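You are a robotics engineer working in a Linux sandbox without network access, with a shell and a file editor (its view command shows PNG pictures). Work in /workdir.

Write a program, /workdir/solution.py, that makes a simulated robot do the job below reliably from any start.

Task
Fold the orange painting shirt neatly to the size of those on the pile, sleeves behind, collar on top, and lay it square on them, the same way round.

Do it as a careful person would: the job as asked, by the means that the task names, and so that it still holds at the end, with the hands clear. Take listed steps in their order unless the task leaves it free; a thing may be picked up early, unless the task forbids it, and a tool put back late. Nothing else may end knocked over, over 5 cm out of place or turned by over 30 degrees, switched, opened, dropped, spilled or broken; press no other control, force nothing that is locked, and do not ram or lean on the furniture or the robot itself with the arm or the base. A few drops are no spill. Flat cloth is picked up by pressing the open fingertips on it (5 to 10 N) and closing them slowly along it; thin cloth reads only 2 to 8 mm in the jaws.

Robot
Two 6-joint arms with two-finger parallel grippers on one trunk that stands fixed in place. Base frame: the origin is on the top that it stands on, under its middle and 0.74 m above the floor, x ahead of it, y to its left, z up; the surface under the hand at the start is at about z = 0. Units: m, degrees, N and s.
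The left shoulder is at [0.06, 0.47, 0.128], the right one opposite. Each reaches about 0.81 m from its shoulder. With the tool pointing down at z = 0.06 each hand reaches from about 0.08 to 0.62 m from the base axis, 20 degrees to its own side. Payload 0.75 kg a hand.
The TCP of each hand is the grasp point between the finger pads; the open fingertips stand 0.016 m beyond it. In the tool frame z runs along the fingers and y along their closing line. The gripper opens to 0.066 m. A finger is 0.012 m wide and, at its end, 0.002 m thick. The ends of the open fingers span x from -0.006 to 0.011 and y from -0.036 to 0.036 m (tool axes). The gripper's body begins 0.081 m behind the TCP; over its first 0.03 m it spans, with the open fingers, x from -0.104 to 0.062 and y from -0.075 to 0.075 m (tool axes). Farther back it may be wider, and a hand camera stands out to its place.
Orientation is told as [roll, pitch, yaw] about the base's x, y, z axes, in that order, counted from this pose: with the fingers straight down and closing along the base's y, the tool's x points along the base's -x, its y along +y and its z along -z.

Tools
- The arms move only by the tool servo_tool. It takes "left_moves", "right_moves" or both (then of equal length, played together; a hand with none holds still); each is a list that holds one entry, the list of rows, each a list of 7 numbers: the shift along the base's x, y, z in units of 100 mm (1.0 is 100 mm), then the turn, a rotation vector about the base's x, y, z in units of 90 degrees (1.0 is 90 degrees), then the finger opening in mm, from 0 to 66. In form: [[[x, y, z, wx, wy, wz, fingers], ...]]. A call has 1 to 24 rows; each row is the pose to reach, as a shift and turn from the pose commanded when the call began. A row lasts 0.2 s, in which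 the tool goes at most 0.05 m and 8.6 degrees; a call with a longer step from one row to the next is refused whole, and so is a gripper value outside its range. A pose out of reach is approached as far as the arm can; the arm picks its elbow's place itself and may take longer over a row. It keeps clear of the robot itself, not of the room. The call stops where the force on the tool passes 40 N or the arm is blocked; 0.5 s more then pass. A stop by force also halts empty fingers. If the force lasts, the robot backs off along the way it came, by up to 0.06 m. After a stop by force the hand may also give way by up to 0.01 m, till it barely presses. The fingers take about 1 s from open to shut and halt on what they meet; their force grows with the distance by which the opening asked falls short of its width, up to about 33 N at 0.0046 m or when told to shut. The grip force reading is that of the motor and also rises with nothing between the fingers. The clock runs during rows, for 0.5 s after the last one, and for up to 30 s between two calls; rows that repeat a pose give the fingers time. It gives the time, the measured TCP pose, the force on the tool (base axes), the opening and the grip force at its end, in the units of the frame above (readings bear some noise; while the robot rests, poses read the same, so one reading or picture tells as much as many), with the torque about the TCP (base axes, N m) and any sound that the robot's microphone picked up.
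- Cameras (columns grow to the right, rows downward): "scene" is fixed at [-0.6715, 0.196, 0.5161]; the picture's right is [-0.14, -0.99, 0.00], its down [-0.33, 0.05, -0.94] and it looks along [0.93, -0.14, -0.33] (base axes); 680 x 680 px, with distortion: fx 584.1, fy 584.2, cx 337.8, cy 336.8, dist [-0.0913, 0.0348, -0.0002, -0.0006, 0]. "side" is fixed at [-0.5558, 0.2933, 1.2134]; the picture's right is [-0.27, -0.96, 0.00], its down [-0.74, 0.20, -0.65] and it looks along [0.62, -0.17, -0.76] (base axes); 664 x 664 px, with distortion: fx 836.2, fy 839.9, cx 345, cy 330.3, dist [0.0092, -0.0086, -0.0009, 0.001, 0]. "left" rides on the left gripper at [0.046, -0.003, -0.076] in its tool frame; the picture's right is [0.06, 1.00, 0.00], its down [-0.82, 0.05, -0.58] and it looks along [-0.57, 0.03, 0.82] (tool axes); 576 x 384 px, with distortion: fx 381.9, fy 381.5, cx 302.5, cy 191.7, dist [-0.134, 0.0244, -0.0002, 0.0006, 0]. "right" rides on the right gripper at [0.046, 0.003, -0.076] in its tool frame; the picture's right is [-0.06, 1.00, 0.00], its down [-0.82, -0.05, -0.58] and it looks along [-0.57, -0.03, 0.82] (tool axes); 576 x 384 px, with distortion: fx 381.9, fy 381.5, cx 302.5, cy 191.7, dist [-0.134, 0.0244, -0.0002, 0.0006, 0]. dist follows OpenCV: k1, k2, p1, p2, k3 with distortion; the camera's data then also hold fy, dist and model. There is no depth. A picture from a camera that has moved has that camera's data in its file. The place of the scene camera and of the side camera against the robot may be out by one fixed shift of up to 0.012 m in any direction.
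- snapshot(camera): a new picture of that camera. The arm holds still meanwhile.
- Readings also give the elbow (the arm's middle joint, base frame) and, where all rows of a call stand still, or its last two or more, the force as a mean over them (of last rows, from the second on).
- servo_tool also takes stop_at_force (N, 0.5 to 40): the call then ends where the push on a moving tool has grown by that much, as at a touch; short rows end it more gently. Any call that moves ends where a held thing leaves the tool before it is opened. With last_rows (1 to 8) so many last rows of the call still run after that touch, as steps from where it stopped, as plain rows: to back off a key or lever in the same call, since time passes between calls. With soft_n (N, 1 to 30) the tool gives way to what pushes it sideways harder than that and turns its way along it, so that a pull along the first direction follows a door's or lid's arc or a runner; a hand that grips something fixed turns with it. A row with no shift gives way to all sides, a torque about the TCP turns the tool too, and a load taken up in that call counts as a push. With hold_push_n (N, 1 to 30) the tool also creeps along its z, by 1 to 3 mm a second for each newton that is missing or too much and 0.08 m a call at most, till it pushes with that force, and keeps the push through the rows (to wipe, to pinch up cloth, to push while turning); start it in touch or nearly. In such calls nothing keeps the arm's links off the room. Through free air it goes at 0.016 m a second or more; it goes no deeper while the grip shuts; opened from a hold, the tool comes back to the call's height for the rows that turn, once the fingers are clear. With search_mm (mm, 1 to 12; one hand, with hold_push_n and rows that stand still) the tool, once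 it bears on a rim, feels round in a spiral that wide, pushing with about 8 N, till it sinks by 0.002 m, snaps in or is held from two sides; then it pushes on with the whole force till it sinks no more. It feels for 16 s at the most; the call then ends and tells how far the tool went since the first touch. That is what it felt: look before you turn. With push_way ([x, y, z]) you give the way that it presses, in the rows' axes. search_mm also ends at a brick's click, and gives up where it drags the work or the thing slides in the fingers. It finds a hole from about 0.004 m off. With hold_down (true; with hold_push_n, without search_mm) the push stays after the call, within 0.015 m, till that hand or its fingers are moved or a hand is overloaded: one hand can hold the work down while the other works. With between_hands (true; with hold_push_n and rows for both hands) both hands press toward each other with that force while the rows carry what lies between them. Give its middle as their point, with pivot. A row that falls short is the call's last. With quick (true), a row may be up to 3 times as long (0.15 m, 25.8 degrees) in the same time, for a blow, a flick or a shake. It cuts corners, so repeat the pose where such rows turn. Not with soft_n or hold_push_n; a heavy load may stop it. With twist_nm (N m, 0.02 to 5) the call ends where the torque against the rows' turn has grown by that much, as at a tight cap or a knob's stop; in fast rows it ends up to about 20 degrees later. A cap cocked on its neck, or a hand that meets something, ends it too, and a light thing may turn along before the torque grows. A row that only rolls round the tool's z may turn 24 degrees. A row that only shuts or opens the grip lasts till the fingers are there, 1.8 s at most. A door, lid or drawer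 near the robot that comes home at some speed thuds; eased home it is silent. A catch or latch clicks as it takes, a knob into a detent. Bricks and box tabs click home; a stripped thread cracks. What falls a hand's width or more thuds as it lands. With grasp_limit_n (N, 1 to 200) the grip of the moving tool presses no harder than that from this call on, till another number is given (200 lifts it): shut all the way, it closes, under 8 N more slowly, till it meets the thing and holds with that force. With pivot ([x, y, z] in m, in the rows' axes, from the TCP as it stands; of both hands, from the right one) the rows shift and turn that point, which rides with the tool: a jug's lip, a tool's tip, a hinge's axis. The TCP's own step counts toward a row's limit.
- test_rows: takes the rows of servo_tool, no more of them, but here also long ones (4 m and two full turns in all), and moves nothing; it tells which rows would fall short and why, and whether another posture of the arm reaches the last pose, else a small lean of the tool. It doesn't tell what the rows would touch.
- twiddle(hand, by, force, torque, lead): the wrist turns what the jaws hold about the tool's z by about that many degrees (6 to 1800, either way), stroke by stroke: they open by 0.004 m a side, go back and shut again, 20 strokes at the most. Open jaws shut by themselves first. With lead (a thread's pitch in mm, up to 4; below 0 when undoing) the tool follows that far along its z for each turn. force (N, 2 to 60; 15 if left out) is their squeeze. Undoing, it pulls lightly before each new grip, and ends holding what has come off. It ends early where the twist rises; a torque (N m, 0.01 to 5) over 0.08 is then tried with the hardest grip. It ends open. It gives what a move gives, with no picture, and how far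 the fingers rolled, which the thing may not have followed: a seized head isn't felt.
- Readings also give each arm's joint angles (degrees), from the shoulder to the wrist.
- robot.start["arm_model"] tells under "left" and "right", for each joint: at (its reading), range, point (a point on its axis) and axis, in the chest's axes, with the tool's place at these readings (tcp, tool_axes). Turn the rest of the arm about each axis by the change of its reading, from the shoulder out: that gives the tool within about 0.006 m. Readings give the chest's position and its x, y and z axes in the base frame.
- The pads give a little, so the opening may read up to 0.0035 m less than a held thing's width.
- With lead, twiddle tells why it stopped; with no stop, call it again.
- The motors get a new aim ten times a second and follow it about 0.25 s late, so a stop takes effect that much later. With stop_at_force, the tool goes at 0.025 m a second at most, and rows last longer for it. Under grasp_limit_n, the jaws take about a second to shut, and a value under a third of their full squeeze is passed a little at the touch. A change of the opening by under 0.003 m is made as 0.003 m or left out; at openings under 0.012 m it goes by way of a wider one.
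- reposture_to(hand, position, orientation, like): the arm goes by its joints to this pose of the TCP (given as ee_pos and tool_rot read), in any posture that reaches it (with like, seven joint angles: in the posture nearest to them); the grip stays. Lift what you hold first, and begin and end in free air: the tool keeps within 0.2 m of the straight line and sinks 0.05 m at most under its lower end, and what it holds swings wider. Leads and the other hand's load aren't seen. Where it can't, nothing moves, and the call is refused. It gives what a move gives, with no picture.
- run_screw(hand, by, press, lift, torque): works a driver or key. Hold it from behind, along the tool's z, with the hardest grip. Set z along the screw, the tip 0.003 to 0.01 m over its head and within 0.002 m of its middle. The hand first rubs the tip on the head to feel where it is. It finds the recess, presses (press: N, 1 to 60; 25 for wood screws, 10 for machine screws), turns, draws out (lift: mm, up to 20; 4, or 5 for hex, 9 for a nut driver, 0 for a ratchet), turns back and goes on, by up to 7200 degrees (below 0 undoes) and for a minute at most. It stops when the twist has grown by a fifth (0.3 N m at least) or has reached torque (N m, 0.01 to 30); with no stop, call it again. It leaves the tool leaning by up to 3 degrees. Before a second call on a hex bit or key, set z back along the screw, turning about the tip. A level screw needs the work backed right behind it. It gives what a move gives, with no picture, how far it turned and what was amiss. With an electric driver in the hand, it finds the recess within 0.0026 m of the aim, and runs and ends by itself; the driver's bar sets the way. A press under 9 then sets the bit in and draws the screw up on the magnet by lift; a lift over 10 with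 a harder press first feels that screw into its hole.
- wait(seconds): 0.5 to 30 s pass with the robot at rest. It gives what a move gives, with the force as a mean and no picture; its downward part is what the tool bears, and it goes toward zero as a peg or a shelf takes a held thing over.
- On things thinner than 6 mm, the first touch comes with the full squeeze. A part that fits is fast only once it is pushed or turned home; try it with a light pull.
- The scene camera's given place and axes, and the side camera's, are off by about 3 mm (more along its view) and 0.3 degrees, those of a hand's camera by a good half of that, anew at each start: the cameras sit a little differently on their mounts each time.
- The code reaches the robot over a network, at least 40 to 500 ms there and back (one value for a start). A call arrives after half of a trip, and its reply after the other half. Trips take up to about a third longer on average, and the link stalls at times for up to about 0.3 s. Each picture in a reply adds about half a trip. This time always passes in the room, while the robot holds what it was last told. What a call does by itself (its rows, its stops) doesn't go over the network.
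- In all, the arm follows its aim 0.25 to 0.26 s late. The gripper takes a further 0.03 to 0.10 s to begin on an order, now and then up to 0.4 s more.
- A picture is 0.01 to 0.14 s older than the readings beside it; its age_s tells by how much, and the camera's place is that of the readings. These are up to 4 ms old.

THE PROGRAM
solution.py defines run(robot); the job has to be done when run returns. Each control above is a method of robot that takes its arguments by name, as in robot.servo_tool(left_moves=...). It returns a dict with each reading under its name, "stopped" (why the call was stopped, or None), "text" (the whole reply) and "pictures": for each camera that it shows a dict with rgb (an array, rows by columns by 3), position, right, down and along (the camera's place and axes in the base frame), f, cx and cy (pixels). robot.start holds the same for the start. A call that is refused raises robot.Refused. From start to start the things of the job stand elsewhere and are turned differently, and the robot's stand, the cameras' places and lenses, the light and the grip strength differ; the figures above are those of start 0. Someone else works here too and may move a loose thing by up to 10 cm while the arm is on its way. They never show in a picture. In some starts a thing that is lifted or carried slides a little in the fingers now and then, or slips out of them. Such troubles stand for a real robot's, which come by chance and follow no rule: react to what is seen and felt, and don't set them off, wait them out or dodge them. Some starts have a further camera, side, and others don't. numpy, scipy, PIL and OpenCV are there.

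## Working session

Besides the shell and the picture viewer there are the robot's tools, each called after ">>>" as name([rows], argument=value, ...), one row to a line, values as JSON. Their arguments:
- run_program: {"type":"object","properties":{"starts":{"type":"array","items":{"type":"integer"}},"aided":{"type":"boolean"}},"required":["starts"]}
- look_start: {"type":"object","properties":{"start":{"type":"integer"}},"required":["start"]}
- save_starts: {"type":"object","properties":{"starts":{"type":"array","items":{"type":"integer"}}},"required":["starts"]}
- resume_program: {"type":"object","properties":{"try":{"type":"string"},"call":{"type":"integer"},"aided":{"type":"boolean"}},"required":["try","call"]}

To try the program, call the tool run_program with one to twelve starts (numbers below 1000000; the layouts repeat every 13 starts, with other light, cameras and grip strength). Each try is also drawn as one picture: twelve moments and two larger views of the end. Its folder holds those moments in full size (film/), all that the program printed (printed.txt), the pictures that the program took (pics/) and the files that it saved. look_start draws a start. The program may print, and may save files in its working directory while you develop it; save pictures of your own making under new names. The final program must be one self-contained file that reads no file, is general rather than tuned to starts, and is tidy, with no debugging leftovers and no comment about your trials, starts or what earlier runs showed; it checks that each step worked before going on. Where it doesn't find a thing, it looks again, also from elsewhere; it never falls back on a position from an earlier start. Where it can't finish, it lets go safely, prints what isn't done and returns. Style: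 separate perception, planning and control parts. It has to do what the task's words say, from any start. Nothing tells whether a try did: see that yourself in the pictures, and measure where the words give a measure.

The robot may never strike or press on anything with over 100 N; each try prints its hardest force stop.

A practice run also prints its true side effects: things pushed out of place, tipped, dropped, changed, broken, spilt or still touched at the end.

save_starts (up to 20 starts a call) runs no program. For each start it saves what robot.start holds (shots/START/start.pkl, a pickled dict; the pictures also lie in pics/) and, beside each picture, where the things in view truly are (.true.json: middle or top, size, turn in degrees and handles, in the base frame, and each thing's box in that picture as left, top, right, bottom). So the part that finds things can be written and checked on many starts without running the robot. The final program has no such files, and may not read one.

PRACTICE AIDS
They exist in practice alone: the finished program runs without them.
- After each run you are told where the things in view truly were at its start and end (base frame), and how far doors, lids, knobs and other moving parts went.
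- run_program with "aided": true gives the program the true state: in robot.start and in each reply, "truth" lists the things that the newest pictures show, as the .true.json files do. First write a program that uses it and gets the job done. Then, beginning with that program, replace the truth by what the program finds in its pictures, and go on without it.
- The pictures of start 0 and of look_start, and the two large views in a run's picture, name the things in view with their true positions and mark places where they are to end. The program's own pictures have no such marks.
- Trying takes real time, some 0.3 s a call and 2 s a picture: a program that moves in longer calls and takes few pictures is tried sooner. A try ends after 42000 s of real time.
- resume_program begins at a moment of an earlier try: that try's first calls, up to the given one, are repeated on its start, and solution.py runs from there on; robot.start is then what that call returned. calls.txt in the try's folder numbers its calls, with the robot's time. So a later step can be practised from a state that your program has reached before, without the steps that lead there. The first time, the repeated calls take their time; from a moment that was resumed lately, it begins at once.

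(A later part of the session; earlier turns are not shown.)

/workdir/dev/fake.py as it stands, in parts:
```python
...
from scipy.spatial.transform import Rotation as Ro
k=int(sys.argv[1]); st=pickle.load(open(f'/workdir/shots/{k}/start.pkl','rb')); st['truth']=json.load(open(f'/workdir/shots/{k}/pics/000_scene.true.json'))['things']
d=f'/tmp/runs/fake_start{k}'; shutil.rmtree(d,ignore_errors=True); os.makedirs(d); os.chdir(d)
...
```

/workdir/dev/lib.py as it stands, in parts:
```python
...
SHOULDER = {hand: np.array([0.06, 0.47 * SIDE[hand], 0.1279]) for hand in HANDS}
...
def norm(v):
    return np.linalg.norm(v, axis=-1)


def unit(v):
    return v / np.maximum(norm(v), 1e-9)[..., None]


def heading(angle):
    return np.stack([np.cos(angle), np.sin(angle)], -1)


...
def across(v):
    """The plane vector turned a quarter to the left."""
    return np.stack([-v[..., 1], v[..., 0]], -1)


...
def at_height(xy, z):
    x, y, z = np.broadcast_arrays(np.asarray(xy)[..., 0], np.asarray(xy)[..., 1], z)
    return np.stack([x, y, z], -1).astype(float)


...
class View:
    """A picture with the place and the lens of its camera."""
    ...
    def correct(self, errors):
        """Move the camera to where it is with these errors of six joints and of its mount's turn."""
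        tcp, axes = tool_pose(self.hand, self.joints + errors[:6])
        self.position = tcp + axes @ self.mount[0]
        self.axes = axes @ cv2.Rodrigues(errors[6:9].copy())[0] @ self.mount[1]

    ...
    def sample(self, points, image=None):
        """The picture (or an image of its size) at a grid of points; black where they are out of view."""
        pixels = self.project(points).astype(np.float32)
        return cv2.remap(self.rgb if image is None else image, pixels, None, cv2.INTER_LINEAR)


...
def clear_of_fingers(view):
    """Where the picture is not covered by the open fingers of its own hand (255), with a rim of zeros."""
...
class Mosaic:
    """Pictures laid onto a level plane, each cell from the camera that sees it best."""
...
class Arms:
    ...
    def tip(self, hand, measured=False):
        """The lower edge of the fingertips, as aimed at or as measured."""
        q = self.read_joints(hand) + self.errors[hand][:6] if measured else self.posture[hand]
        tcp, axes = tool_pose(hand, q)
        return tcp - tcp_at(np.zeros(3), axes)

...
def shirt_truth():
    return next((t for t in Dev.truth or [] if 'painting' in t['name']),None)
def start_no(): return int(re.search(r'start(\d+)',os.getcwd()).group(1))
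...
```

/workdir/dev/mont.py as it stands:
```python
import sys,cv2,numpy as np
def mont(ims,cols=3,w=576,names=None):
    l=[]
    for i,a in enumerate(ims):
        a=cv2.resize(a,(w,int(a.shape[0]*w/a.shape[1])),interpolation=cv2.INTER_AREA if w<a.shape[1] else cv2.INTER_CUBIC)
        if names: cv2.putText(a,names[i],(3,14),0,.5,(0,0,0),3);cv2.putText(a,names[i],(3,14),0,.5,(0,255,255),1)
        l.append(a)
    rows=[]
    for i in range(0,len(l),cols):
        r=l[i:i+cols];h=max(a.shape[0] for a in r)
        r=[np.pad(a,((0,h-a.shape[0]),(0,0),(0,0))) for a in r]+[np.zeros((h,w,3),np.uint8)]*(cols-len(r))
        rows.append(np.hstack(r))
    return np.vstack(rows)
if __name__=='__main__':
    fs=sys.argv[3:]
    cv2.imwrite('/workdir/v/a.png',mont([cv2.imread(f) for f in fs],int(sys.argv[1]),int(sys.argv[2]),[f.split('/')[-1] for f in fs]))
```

View /workdir/v/a.png

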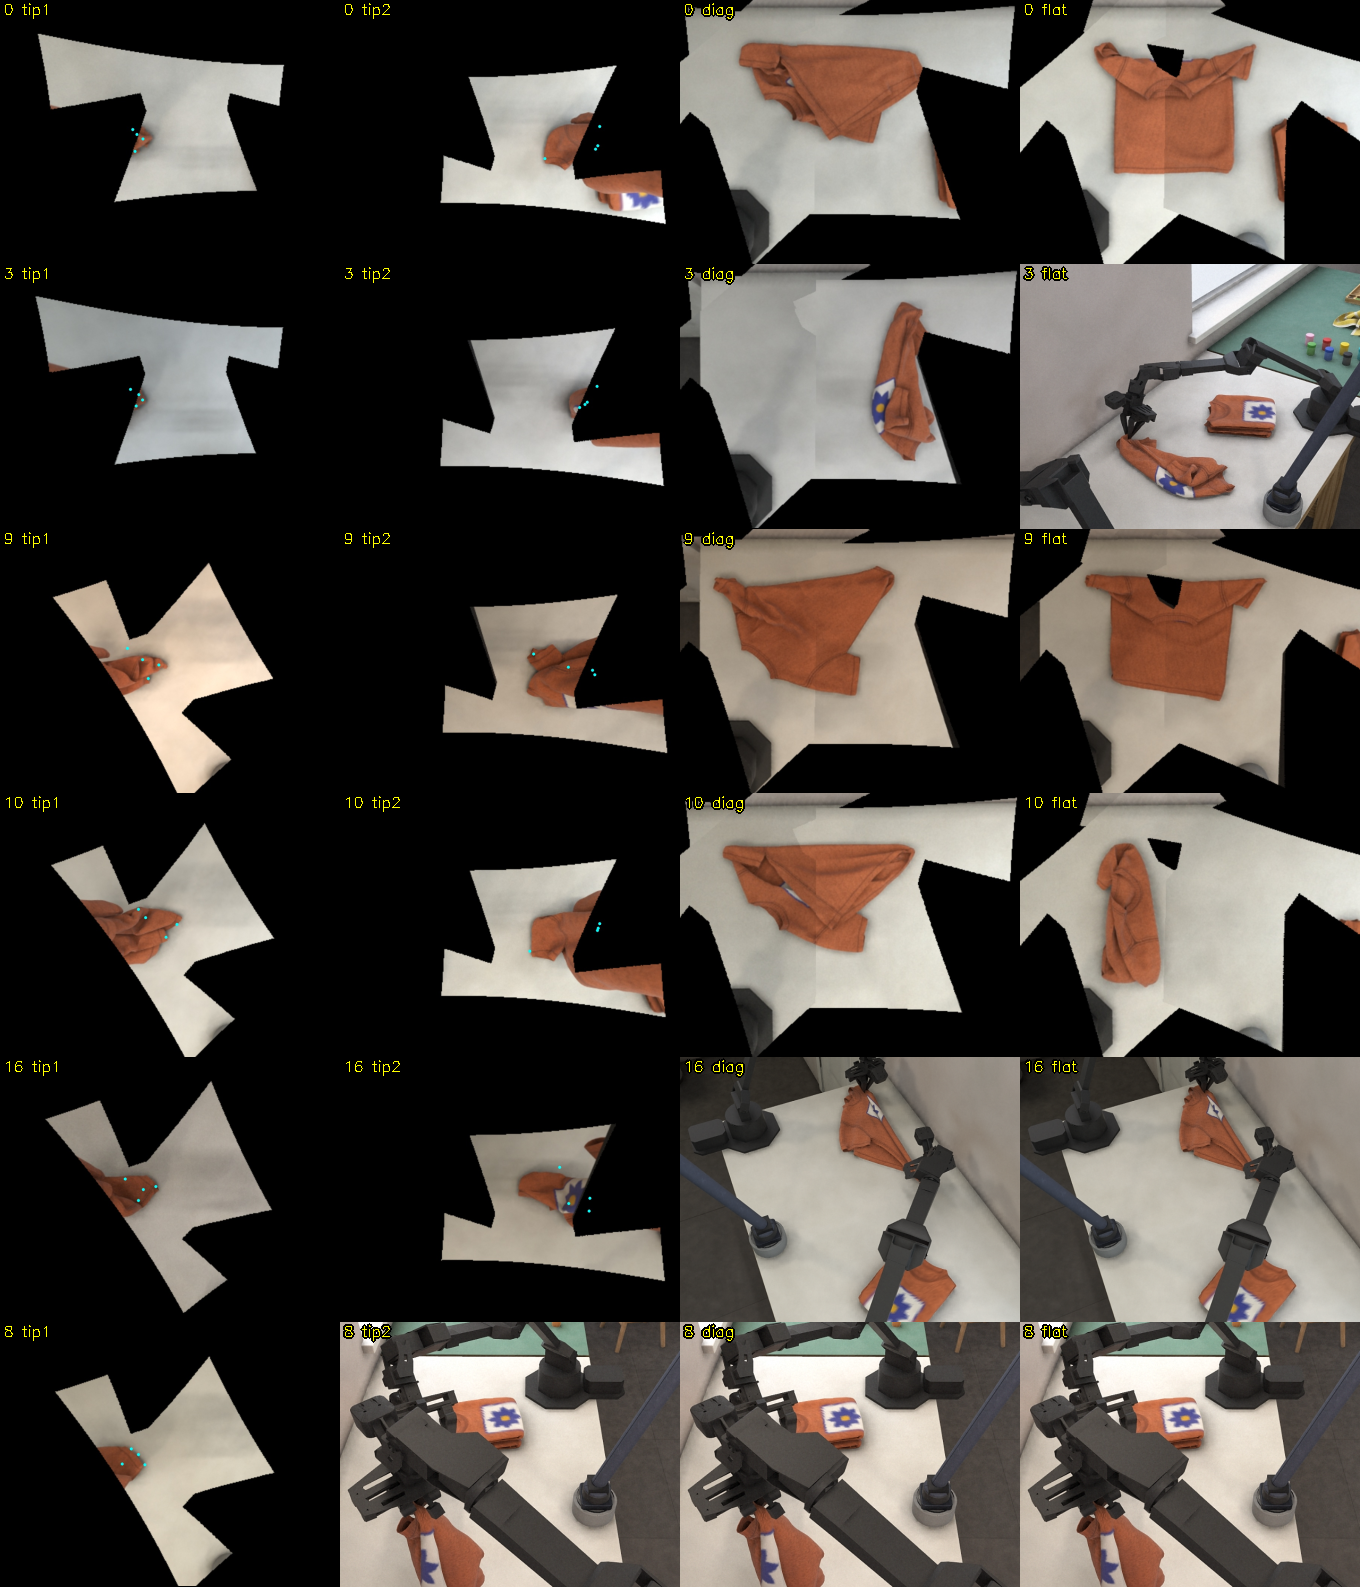

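```bash
cd /workdir; cat > dev/ld.py <<'E'
import sys,glob,pickle,os
sys.path.insert(0,'/workdir/dev')
from lib import *
from mont import mont
def ldv(f):
    d=pickle.load(open(f,'rb')); v=View.__new__(View); v.__dict__.update(d); v.rgb=cv2.imdecode(d['rgb'],1); return v
def vw(run,k,n): return ldv(glob.glob(f'/workdir/runs/{run:03d}_start{k}/d/v{n:03d}_*.pkl')[0])
def patch(v,c,ang,w,h,z=.004,s=.001):
    """picture up = heading ang"""
    i,j=np.indices((int(h/s),int(w/s))); u=heading(ang)
    P=np.asarray(c)[:2]+((h/2-i*s)[...,None])*u+((w/2-j*s)[...,None])*across(u)
    return v.sample(at_height(P,z))[...,::-1].copy()
def grid(a,step=50):
    a=a.copy(); a[::step,::3]=(0,255,255); a[::3,::step]=(0,255,255); return a
E
python3 - <<'E'
import sys; sys.path.insert(0,'/workdir/dev')
from ld import *
import json
a=[grid(patch(vw(6,4,n),[.37,.27],np.radians(138),.6,.6,s=.001)) for n in (55,57)]+[grid(patch(vw(6,4,n),[.37,.2],0,.6,.6)) for n in (66,)]+[grid(patch(vw(6,9,55),[.37,.27],np.radians(140),.6,.6))]
cv2.imwrite('/workdir/v/a.png',mont(a,2,720))
for k in range(13):
    T=json.load(open(f'/workdir/shots/{k}/pics/000_scene.true.json'))['things']
    P=sorted([t for t in T if 'folded' in t['name']],key=lambda t:t['centre'][2]); s=[t for t in T if 'painting' in t['name']]
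    if not P: print(k,'none'); continue
    p=P[-1]; u=heading(np.radians(p['yaw']+90)); c=np.array(p['centre'][:2]); far=SHOULDER['left' if c[1]<0 else 'right'][:2]
    out=[]
    for e in (1,-1):
        cs=[c+e*.1*u+s_*.07*across(u) for s_ in (1,-1)]; q=min(cs,key=lambda x:norm(x-far)); d=unit(q-far)
        out.append((round(float(norm(q-far)),2), round(float(far[0]+d[0]*(-far[1]/d[1])),2)))
    print(k,len(P),c,round(p['yaw']+90),np.round(np.array(P[0]['centre'][:2])-c,3),round(P[0]['yaw']-p['yaw']),p['size'],'collar/fold (r, x at mast)',out,s and s[0]['centre'])
print(json.dumps(s[0])); print(json.dumps(vw(6,4,66).truth))
E
```

```text
0 2 [ 0.241 -0.158] 7 [0.012 0.01 ] -3 [0.189, 0.229, 0.021] collar/fold (r, x at mast) [(0.61, 0.29), (0.58, 0.12)] [0.197, 0.194, 0.028]
1 2 [ 0.136 -0.265] -10 [ 0.009 -0.002] -3 [0.189, 0.229, 0.021] collar/fold (r, x at mast) [(0.71, 0.19), (0.65, 0.05)] [0.127, 0.1, 0.028]
2 2 [0.21 0.25] 167 [-0.01  0.  ] -3 [0.189, 0.229, 0.021] collar/fold (r, x at mast) [(0.68, 0.09), (0.67, 0.23)] [0.191, -0.222, 0.028]
3 2 [ 0.29  -0.299] 26 [0.007 0.005] -2 [0.189, 0.229, 0.021] collar/fold (r, x at mast) [(0.72, 0.27), (0.76, 0.13)] [0.189, 0.07, 0.028]
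4 2 [ 0.28  -0.243] -28 [0.009 0.003] -2 [0.189, 0.229, 0.021] collar/fold (r, x at mast) [(0.78, 0.29), (0.63, 0.19)] [0.222, 0.113, 0.028]
5 2 [0.15  0.251] 214 [-0.004 -0.006] -2 [0.189, 0.229, 0.021] collar/fold (r, x at mast) [(0.61, 0.1), (0.75, 0.2)] [0.203, -0.112, 0.028]
6 2 [0.219 0.263] 183 [-0.011 -0.006] -3 [0.189, 0.229, 0.021] collar/fold (r, x at mast) [(0.66, 0.1), (0.72, 0.24)] [0.215, -0.261, 0.028]
7 2 [ 0.192 -0.236] 10 [0.011 0.012] -3 [0.189, 0.229, 0.021] collar/fold (r, x at mast) [(0.66, 0.23), (0.65, 0.08)] [0.145, 0.095, 0.028]
8 2 [ 0.283 -0.279] 10 [0.011 0.012] -2 [0.189, 0.229, 0.021] collar/fold (r, x at mast) [(0.73, 0.28), (0.71, 0.14)] [0.234, 0.05, 0.028]
9 2 [ 0.279 -0.297] -18 [0.009 0.001] -2 [0.189, 0.229, 0.021] collar/fold (r, x at mast) [(0.8, 0.28), (0.69, 0.16)] [0.199, 0.123, 0.028]
10 2 [ 0.213 -0.253] 28 [0.007 0.005] -3 [0.189, 0.229, 0.021] collar/fold (r, x at mast) [(0.65, 0.22), (0.71, 0.08)] [0.189, 0.184, 0.028]
11 2 [0.154 0.21 ] 167 [-0.009  0.001] -3 [0.189, 0.229, 0.021] collar/fold (r, x at mast) [(0.63, 0.05), (0.61, 0.2)] [0.194, -0.232, 0.028]
12 none
{"name": "orange painting shirt", "centre": [0.223, -0.184, 0.028], "corners": [[0.311, -0.265, 0.013], [0.242, -0.073, 0.011], [0.108, -0.131, 0.008], [0.215, -0.283, 0.038]], "top_z": 0.073, "own_corners": [[0.285, -0.204, 0.002], [0.26, -0.115, 0.002], [0.23, -0.087, 0.001], [0.264, -0.267, 0.001]], "lies_open": 0.2, "neck": [0.124, -0.159, 0.002], "box": [168, 391, 274, 444]}
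[{"name": "orange painting shirt", "centre": [0.412, 0.208, 0.006], "corners": [[0.199, 0.354, 0.011], [0.211, 0.041, 0.007], [0.523, -0.026, 0.006], [0.52, 0.413, 0.017]], "top_z": 0.037, "own_corners": [[0.211, 0.041, 0.007], [0.202, 0.347, 0.003], [0.486, 0.415, 0.001], [0.523, -0.026, 0.006]], "lies_open": 0.78, "neck": [0.461, 0.211, 0.006]}, {"name": "folded orange shirt", "centre": [0.28, -0.243, 0.031], "size": [0.189, 0.229, 0.021], "yaw": -118.0, "tilt": 0, "foot_top_z": [0.021, 0.042]}, {"name": "folded orange shirt", "centre": [0.289, -0.24, 0.01], "size": [0.189, 0.229, 0.021], "yaw": -120.0, "tilt": 0, "foot_top_z": [-0.002, 0.022]}]
```

View /workdir/v/a.png

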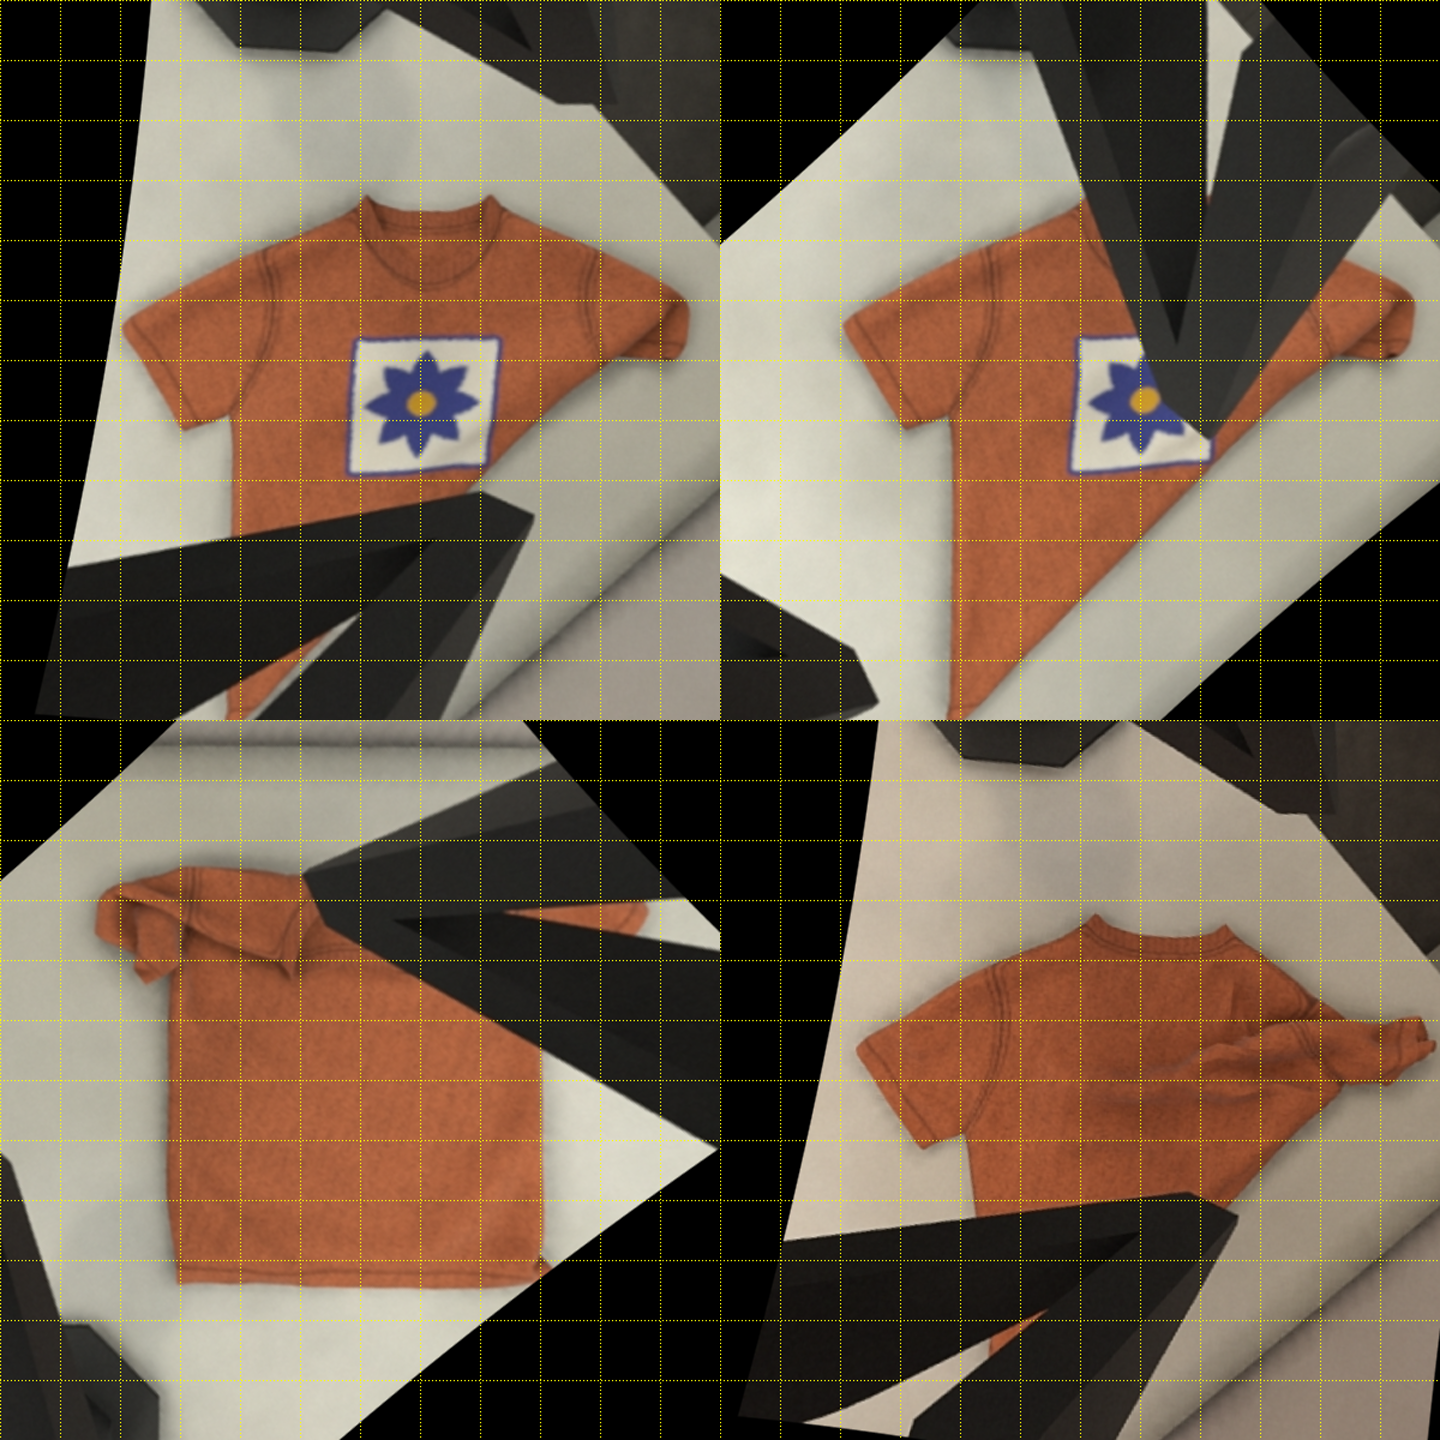

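```bash
cd /workdir
grep -h " -0.004\] err" runs/006_start*/log.txt | sed 's/t=.*r=[0-9]* //' | cut -c1-150; sed -n '/#58/,/#60/p' runs/006_start10/log.txt | cut -c1-170
python3 - <<'E'
import sys; sys.path.insert(0,'/workdir/dev')
from ld import *
ims=[];ps=[]
for k in (0,3,8,10):
    V=[ldv(f) for f in sorted(glob.glob(f'/workdir/runs/006_start{k}/d/v0[012]*_[lr]*.pkl'))]
    st,_=pickle.load(open(f'/workdir/runs/006_start{k}/d/st028.pkl','rb'))
    for v in V: v.correct(st['errors'][v.hand])
    if k in(0,10): ims.append(Mosaic(V,0).rgb[::-1,::-1,::-1])
    p=max([t for v in V for t in v.truth if 'folded' in t['name']],key=lambda t:t['centre'][2]); c=np.array(p['centre'])
    def sc(v): return unit(v.position-c)[2]+(v.sample(at_height(c[:2]+.01*(np.stack(np.indices((25,25)),-1)-12),.04),clear_of_fingers(v))>0).mean()
    v=max(V,key=sc); ps.append(grid(patch(v,c,np.radians(p['yaw']+90),.3,.3,.035)))
cv2.imwrite('/workdir/v/a.png',np.vstack([mont(ims,2,660),mont(ps,4,330)]))
E
```

```text
#30 l n=7 tip [ 0.297  0.217 -0.004] err [ 2.4 -5.6  5.7] q [ 49  10 121  -6  45  59] F [1.5, -2.5, 13.3] w 4.7 33.3  
#37 r n=6 tip [ 0.282  0.251 -0.004] err [1.1 1.9 9.6] q [ 78  66  37 -35  30  44] F [-0.5, -0.9, 0.7] w 2.7 12.6  
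#48 l n=6 tip [ 0.255  0.053 -0.004] err [-2.1 -3.4  6. ] q [65 30 90  0 61  5] F [-1.4, 0.4, 7.8] w 1.0 32.4  
#59 l n=6 tip [ 0.506  0.434 -0.004] err [ 4.2 -1.3  6.6] q [   3   28   92    5   62 -120] F [2.0, -1.6, 9.7] w 6.5 4.3  
#59 r n=6 tip [ 0.304  0.118 -0.004] err [2.9 1.  4.8] q [68 52 51 -3 58 10] F [0.7, -0.7, 4.7] w 3.0 32.7  
#30 l n=7 tip [ 0.291  0.196 -0.004] err [ 1.5 -5.6  5.9] q [ 52  12 119  -6  47  62] F [-0.1, -1.7, 13.1] w 4.2 33.1  
#37 r n=6 tip [ 0.321  0.155 -0.004] err [3.8 1.4 6.5] q [ 65  55  47  10  49 -20] F [-2.2, -5.3, 0.6] w 2.9 33.6  
#48 l n=6 tip [ 0.254  0.092 -0.004] err [-3.9 -4.1  5.5] q [ 63  24 100   0  56  -7] F [-1.7, -1.0, 11.4] w 3.0 12.7  
#59 l n=6 tip [ 0.468  0.436 -0.004] err [ 5.1 -3.2  8.8] q [   3   23  101    5   59 -130] F [0.6, -1.0, 13.8] w 5.3 7.0  
#59 r n=6 tip [ 0.308  0.226 -0.004] err [0.2 2.  6.9] q [ 73  63  37 -16  36  22] F [-2.3, -5.3, 0.3] w 0.0 25.1  
#30 l n=7 tip [ 0.291  0.074 -0.004] err [ 0.3 -5.2  6.5] q [ 64  26  96 -11  53  66] F [-1.9, 0.6, 10.5] w 6.8 12.7  
#37 r n=6 tip [ 0.326  0.211 -0.004] err [2.  0.6 8.2] q [ 66  61  42  18  34 -25] F [-3.3, -6.6, 0.8] w 2.2 25.9  
#48 l n=6 tip [ 0.286 -0.011 -0.004] err [ 0.5 -3.8  7.8] q [65 43 65  0 72 -5] F [-0.4, -1.0, 10.8] w 3.6 33.0  
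#30 l n=7 tip [ 0.309  0.06  -0.004] err [-1.9 -5.   6.4] q [61 27 94 -6 50 31] F [-0.2, -0.5, 10.7] w 4.5 28.8  
#30 l n=7 tip [ 0.291  0.074 -0.004] err [ 0.8 -4.4  6.5] q [ 64  26  96 -11  53  66] F [-0.2, -1.5, 10.4] w 4.8 30.0  
#37 r n=6 tip [ 0.307  0.249 -0.004] err [0.4 2.6 8.9] q [ 72  66  36 -10  27  13] F [-1.7, -2.8, 1.8] w 6.2 15.1  
#48 l n=6 tip [ 0.332 -0.063 -0.004] err [ 1.6 -0.2  4.2] q [64 57 38 -2 80 24] F [-2.2, 4.2, 4.6] w 0.0 23.6  
#30 l n=7 tip [ 0.309  0.06  -0.004] err [-2.4 -6.1  6.3] q [61 27 94 -6 50 31] F [-2.3, -0.1, 8.3] w 4.6 28.9  
#37 r n=6 tip [ 0.322  0.216 -0.004] err [ 0.8  3.2 10. ] q [ 66  62  40  17  35 -24] F [-0.8, -2.4, 0.8] w 1.8 29.4  
#48 l n=6 tip [ 0.322  0.014 -0.004] err [-1.1 -2.8  6.7] q [ 60  42  68   0  71 -50] F [0.8, -1.9, 8.1] w 1.8 28.9  
#59 l n=6 tip [ 0.454  0.437 -0.004] err [ 5.1 -3.4  8.6] q [   3   21  105    5   57 -130] F [1.1, -0.5, 13.1] w 6.2 3.6  
#59 r n=6 tip [ 0.261  0.243 -0.004] err [ 2.2  1.9 10.3] q [ 80  65  37 -35  37  47] F [-0.8, -5.9, 1.6] w 3.0 27.9  
#30 l n=7 tip [ 0.331  0.02  -0.004] err [-1.7 -2.3  5.9] q [61 36 79 -7 57 41] F [-1.3, 1.3, 7.0] w 6.6 10.6  
#30 l n=7 tip [ 0.3    0.106 -0.004] err [-0.4 -7.   6.7] q [ 60  22 104 -10  48  52] F [-1.8, -1.4, 12.1] w 4.0 28.8  
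#37 r n=6 tip [ 0.285  0.224 -0.004] err [1.5 2.9 7.8] q [ 79  63  38 -37  41  52] F [0.0, 1.6, 1.9] w 2.2 5.0  
#48 l n=6 tip [ 0.333  0.082 -0.004] err [-1.6 -4.8  7.1] q [ 55  32  86   0  62 -55] F [-0.3, -0.4, 11.8] w 4.0 29.2  
#59 l n=6 tip [ 0.523  0.493 -0.004] err [1.3 5.8 7.7] q [  -4   32   86    4   66 -136] F [-1.6, 1.5, 13.0] w 4.0 28.6  
#59 r n=6 tip [ 0.247  0.165 -0.004] err [1.7 2.8 6.5] q [ 77  57  42 -13  59  31] F [-0.9, -2.0, 1.8] w 2.9 29.4  
#58 t=93.8 r=1211 l n=12q tip [0.47  0.438 0.06 ] err [ 0.5  1.8 -0.4] q [   3   17   96    4   69 -129] F [0.5, 0.2, 1.6] w 35.9 0.2  
#58 t=93.8 r=1211 r n=12q tip [0.297 0.207 0.06 ] err [-1.3  1.5  5.9] q [ 74  52  47 -16  37  22] F [-1.9, -6.8, -0.5] w 35.9 0.0  
#59 t=101.1 r=1389 l n=6 tip [ 0.468  0.436 -0.004] err [ 5.1 -3.2  8.8] q [   3   23  101    5   59 -130] F [0.6, -1.0, 13.8] w 5.3 7.0  
#59 t=101.1 r=1389 r n=6 tip [ 0.308  0.226 -0.004] err [0.2 2.  6.9] q [ 73  63  37 -16  36  22] F [-2.3, -5.3, 0.3] w 0.0 25.1  
#60 t=105.3 r=1459 l n=17 tip [0.27  0.282 0.46 ] err [-0.3  0.6 -1.2] q [ 21 -13  58  31 113 -42] F [0.4, 0.3, -4.1] w 2.5 33.0  
```

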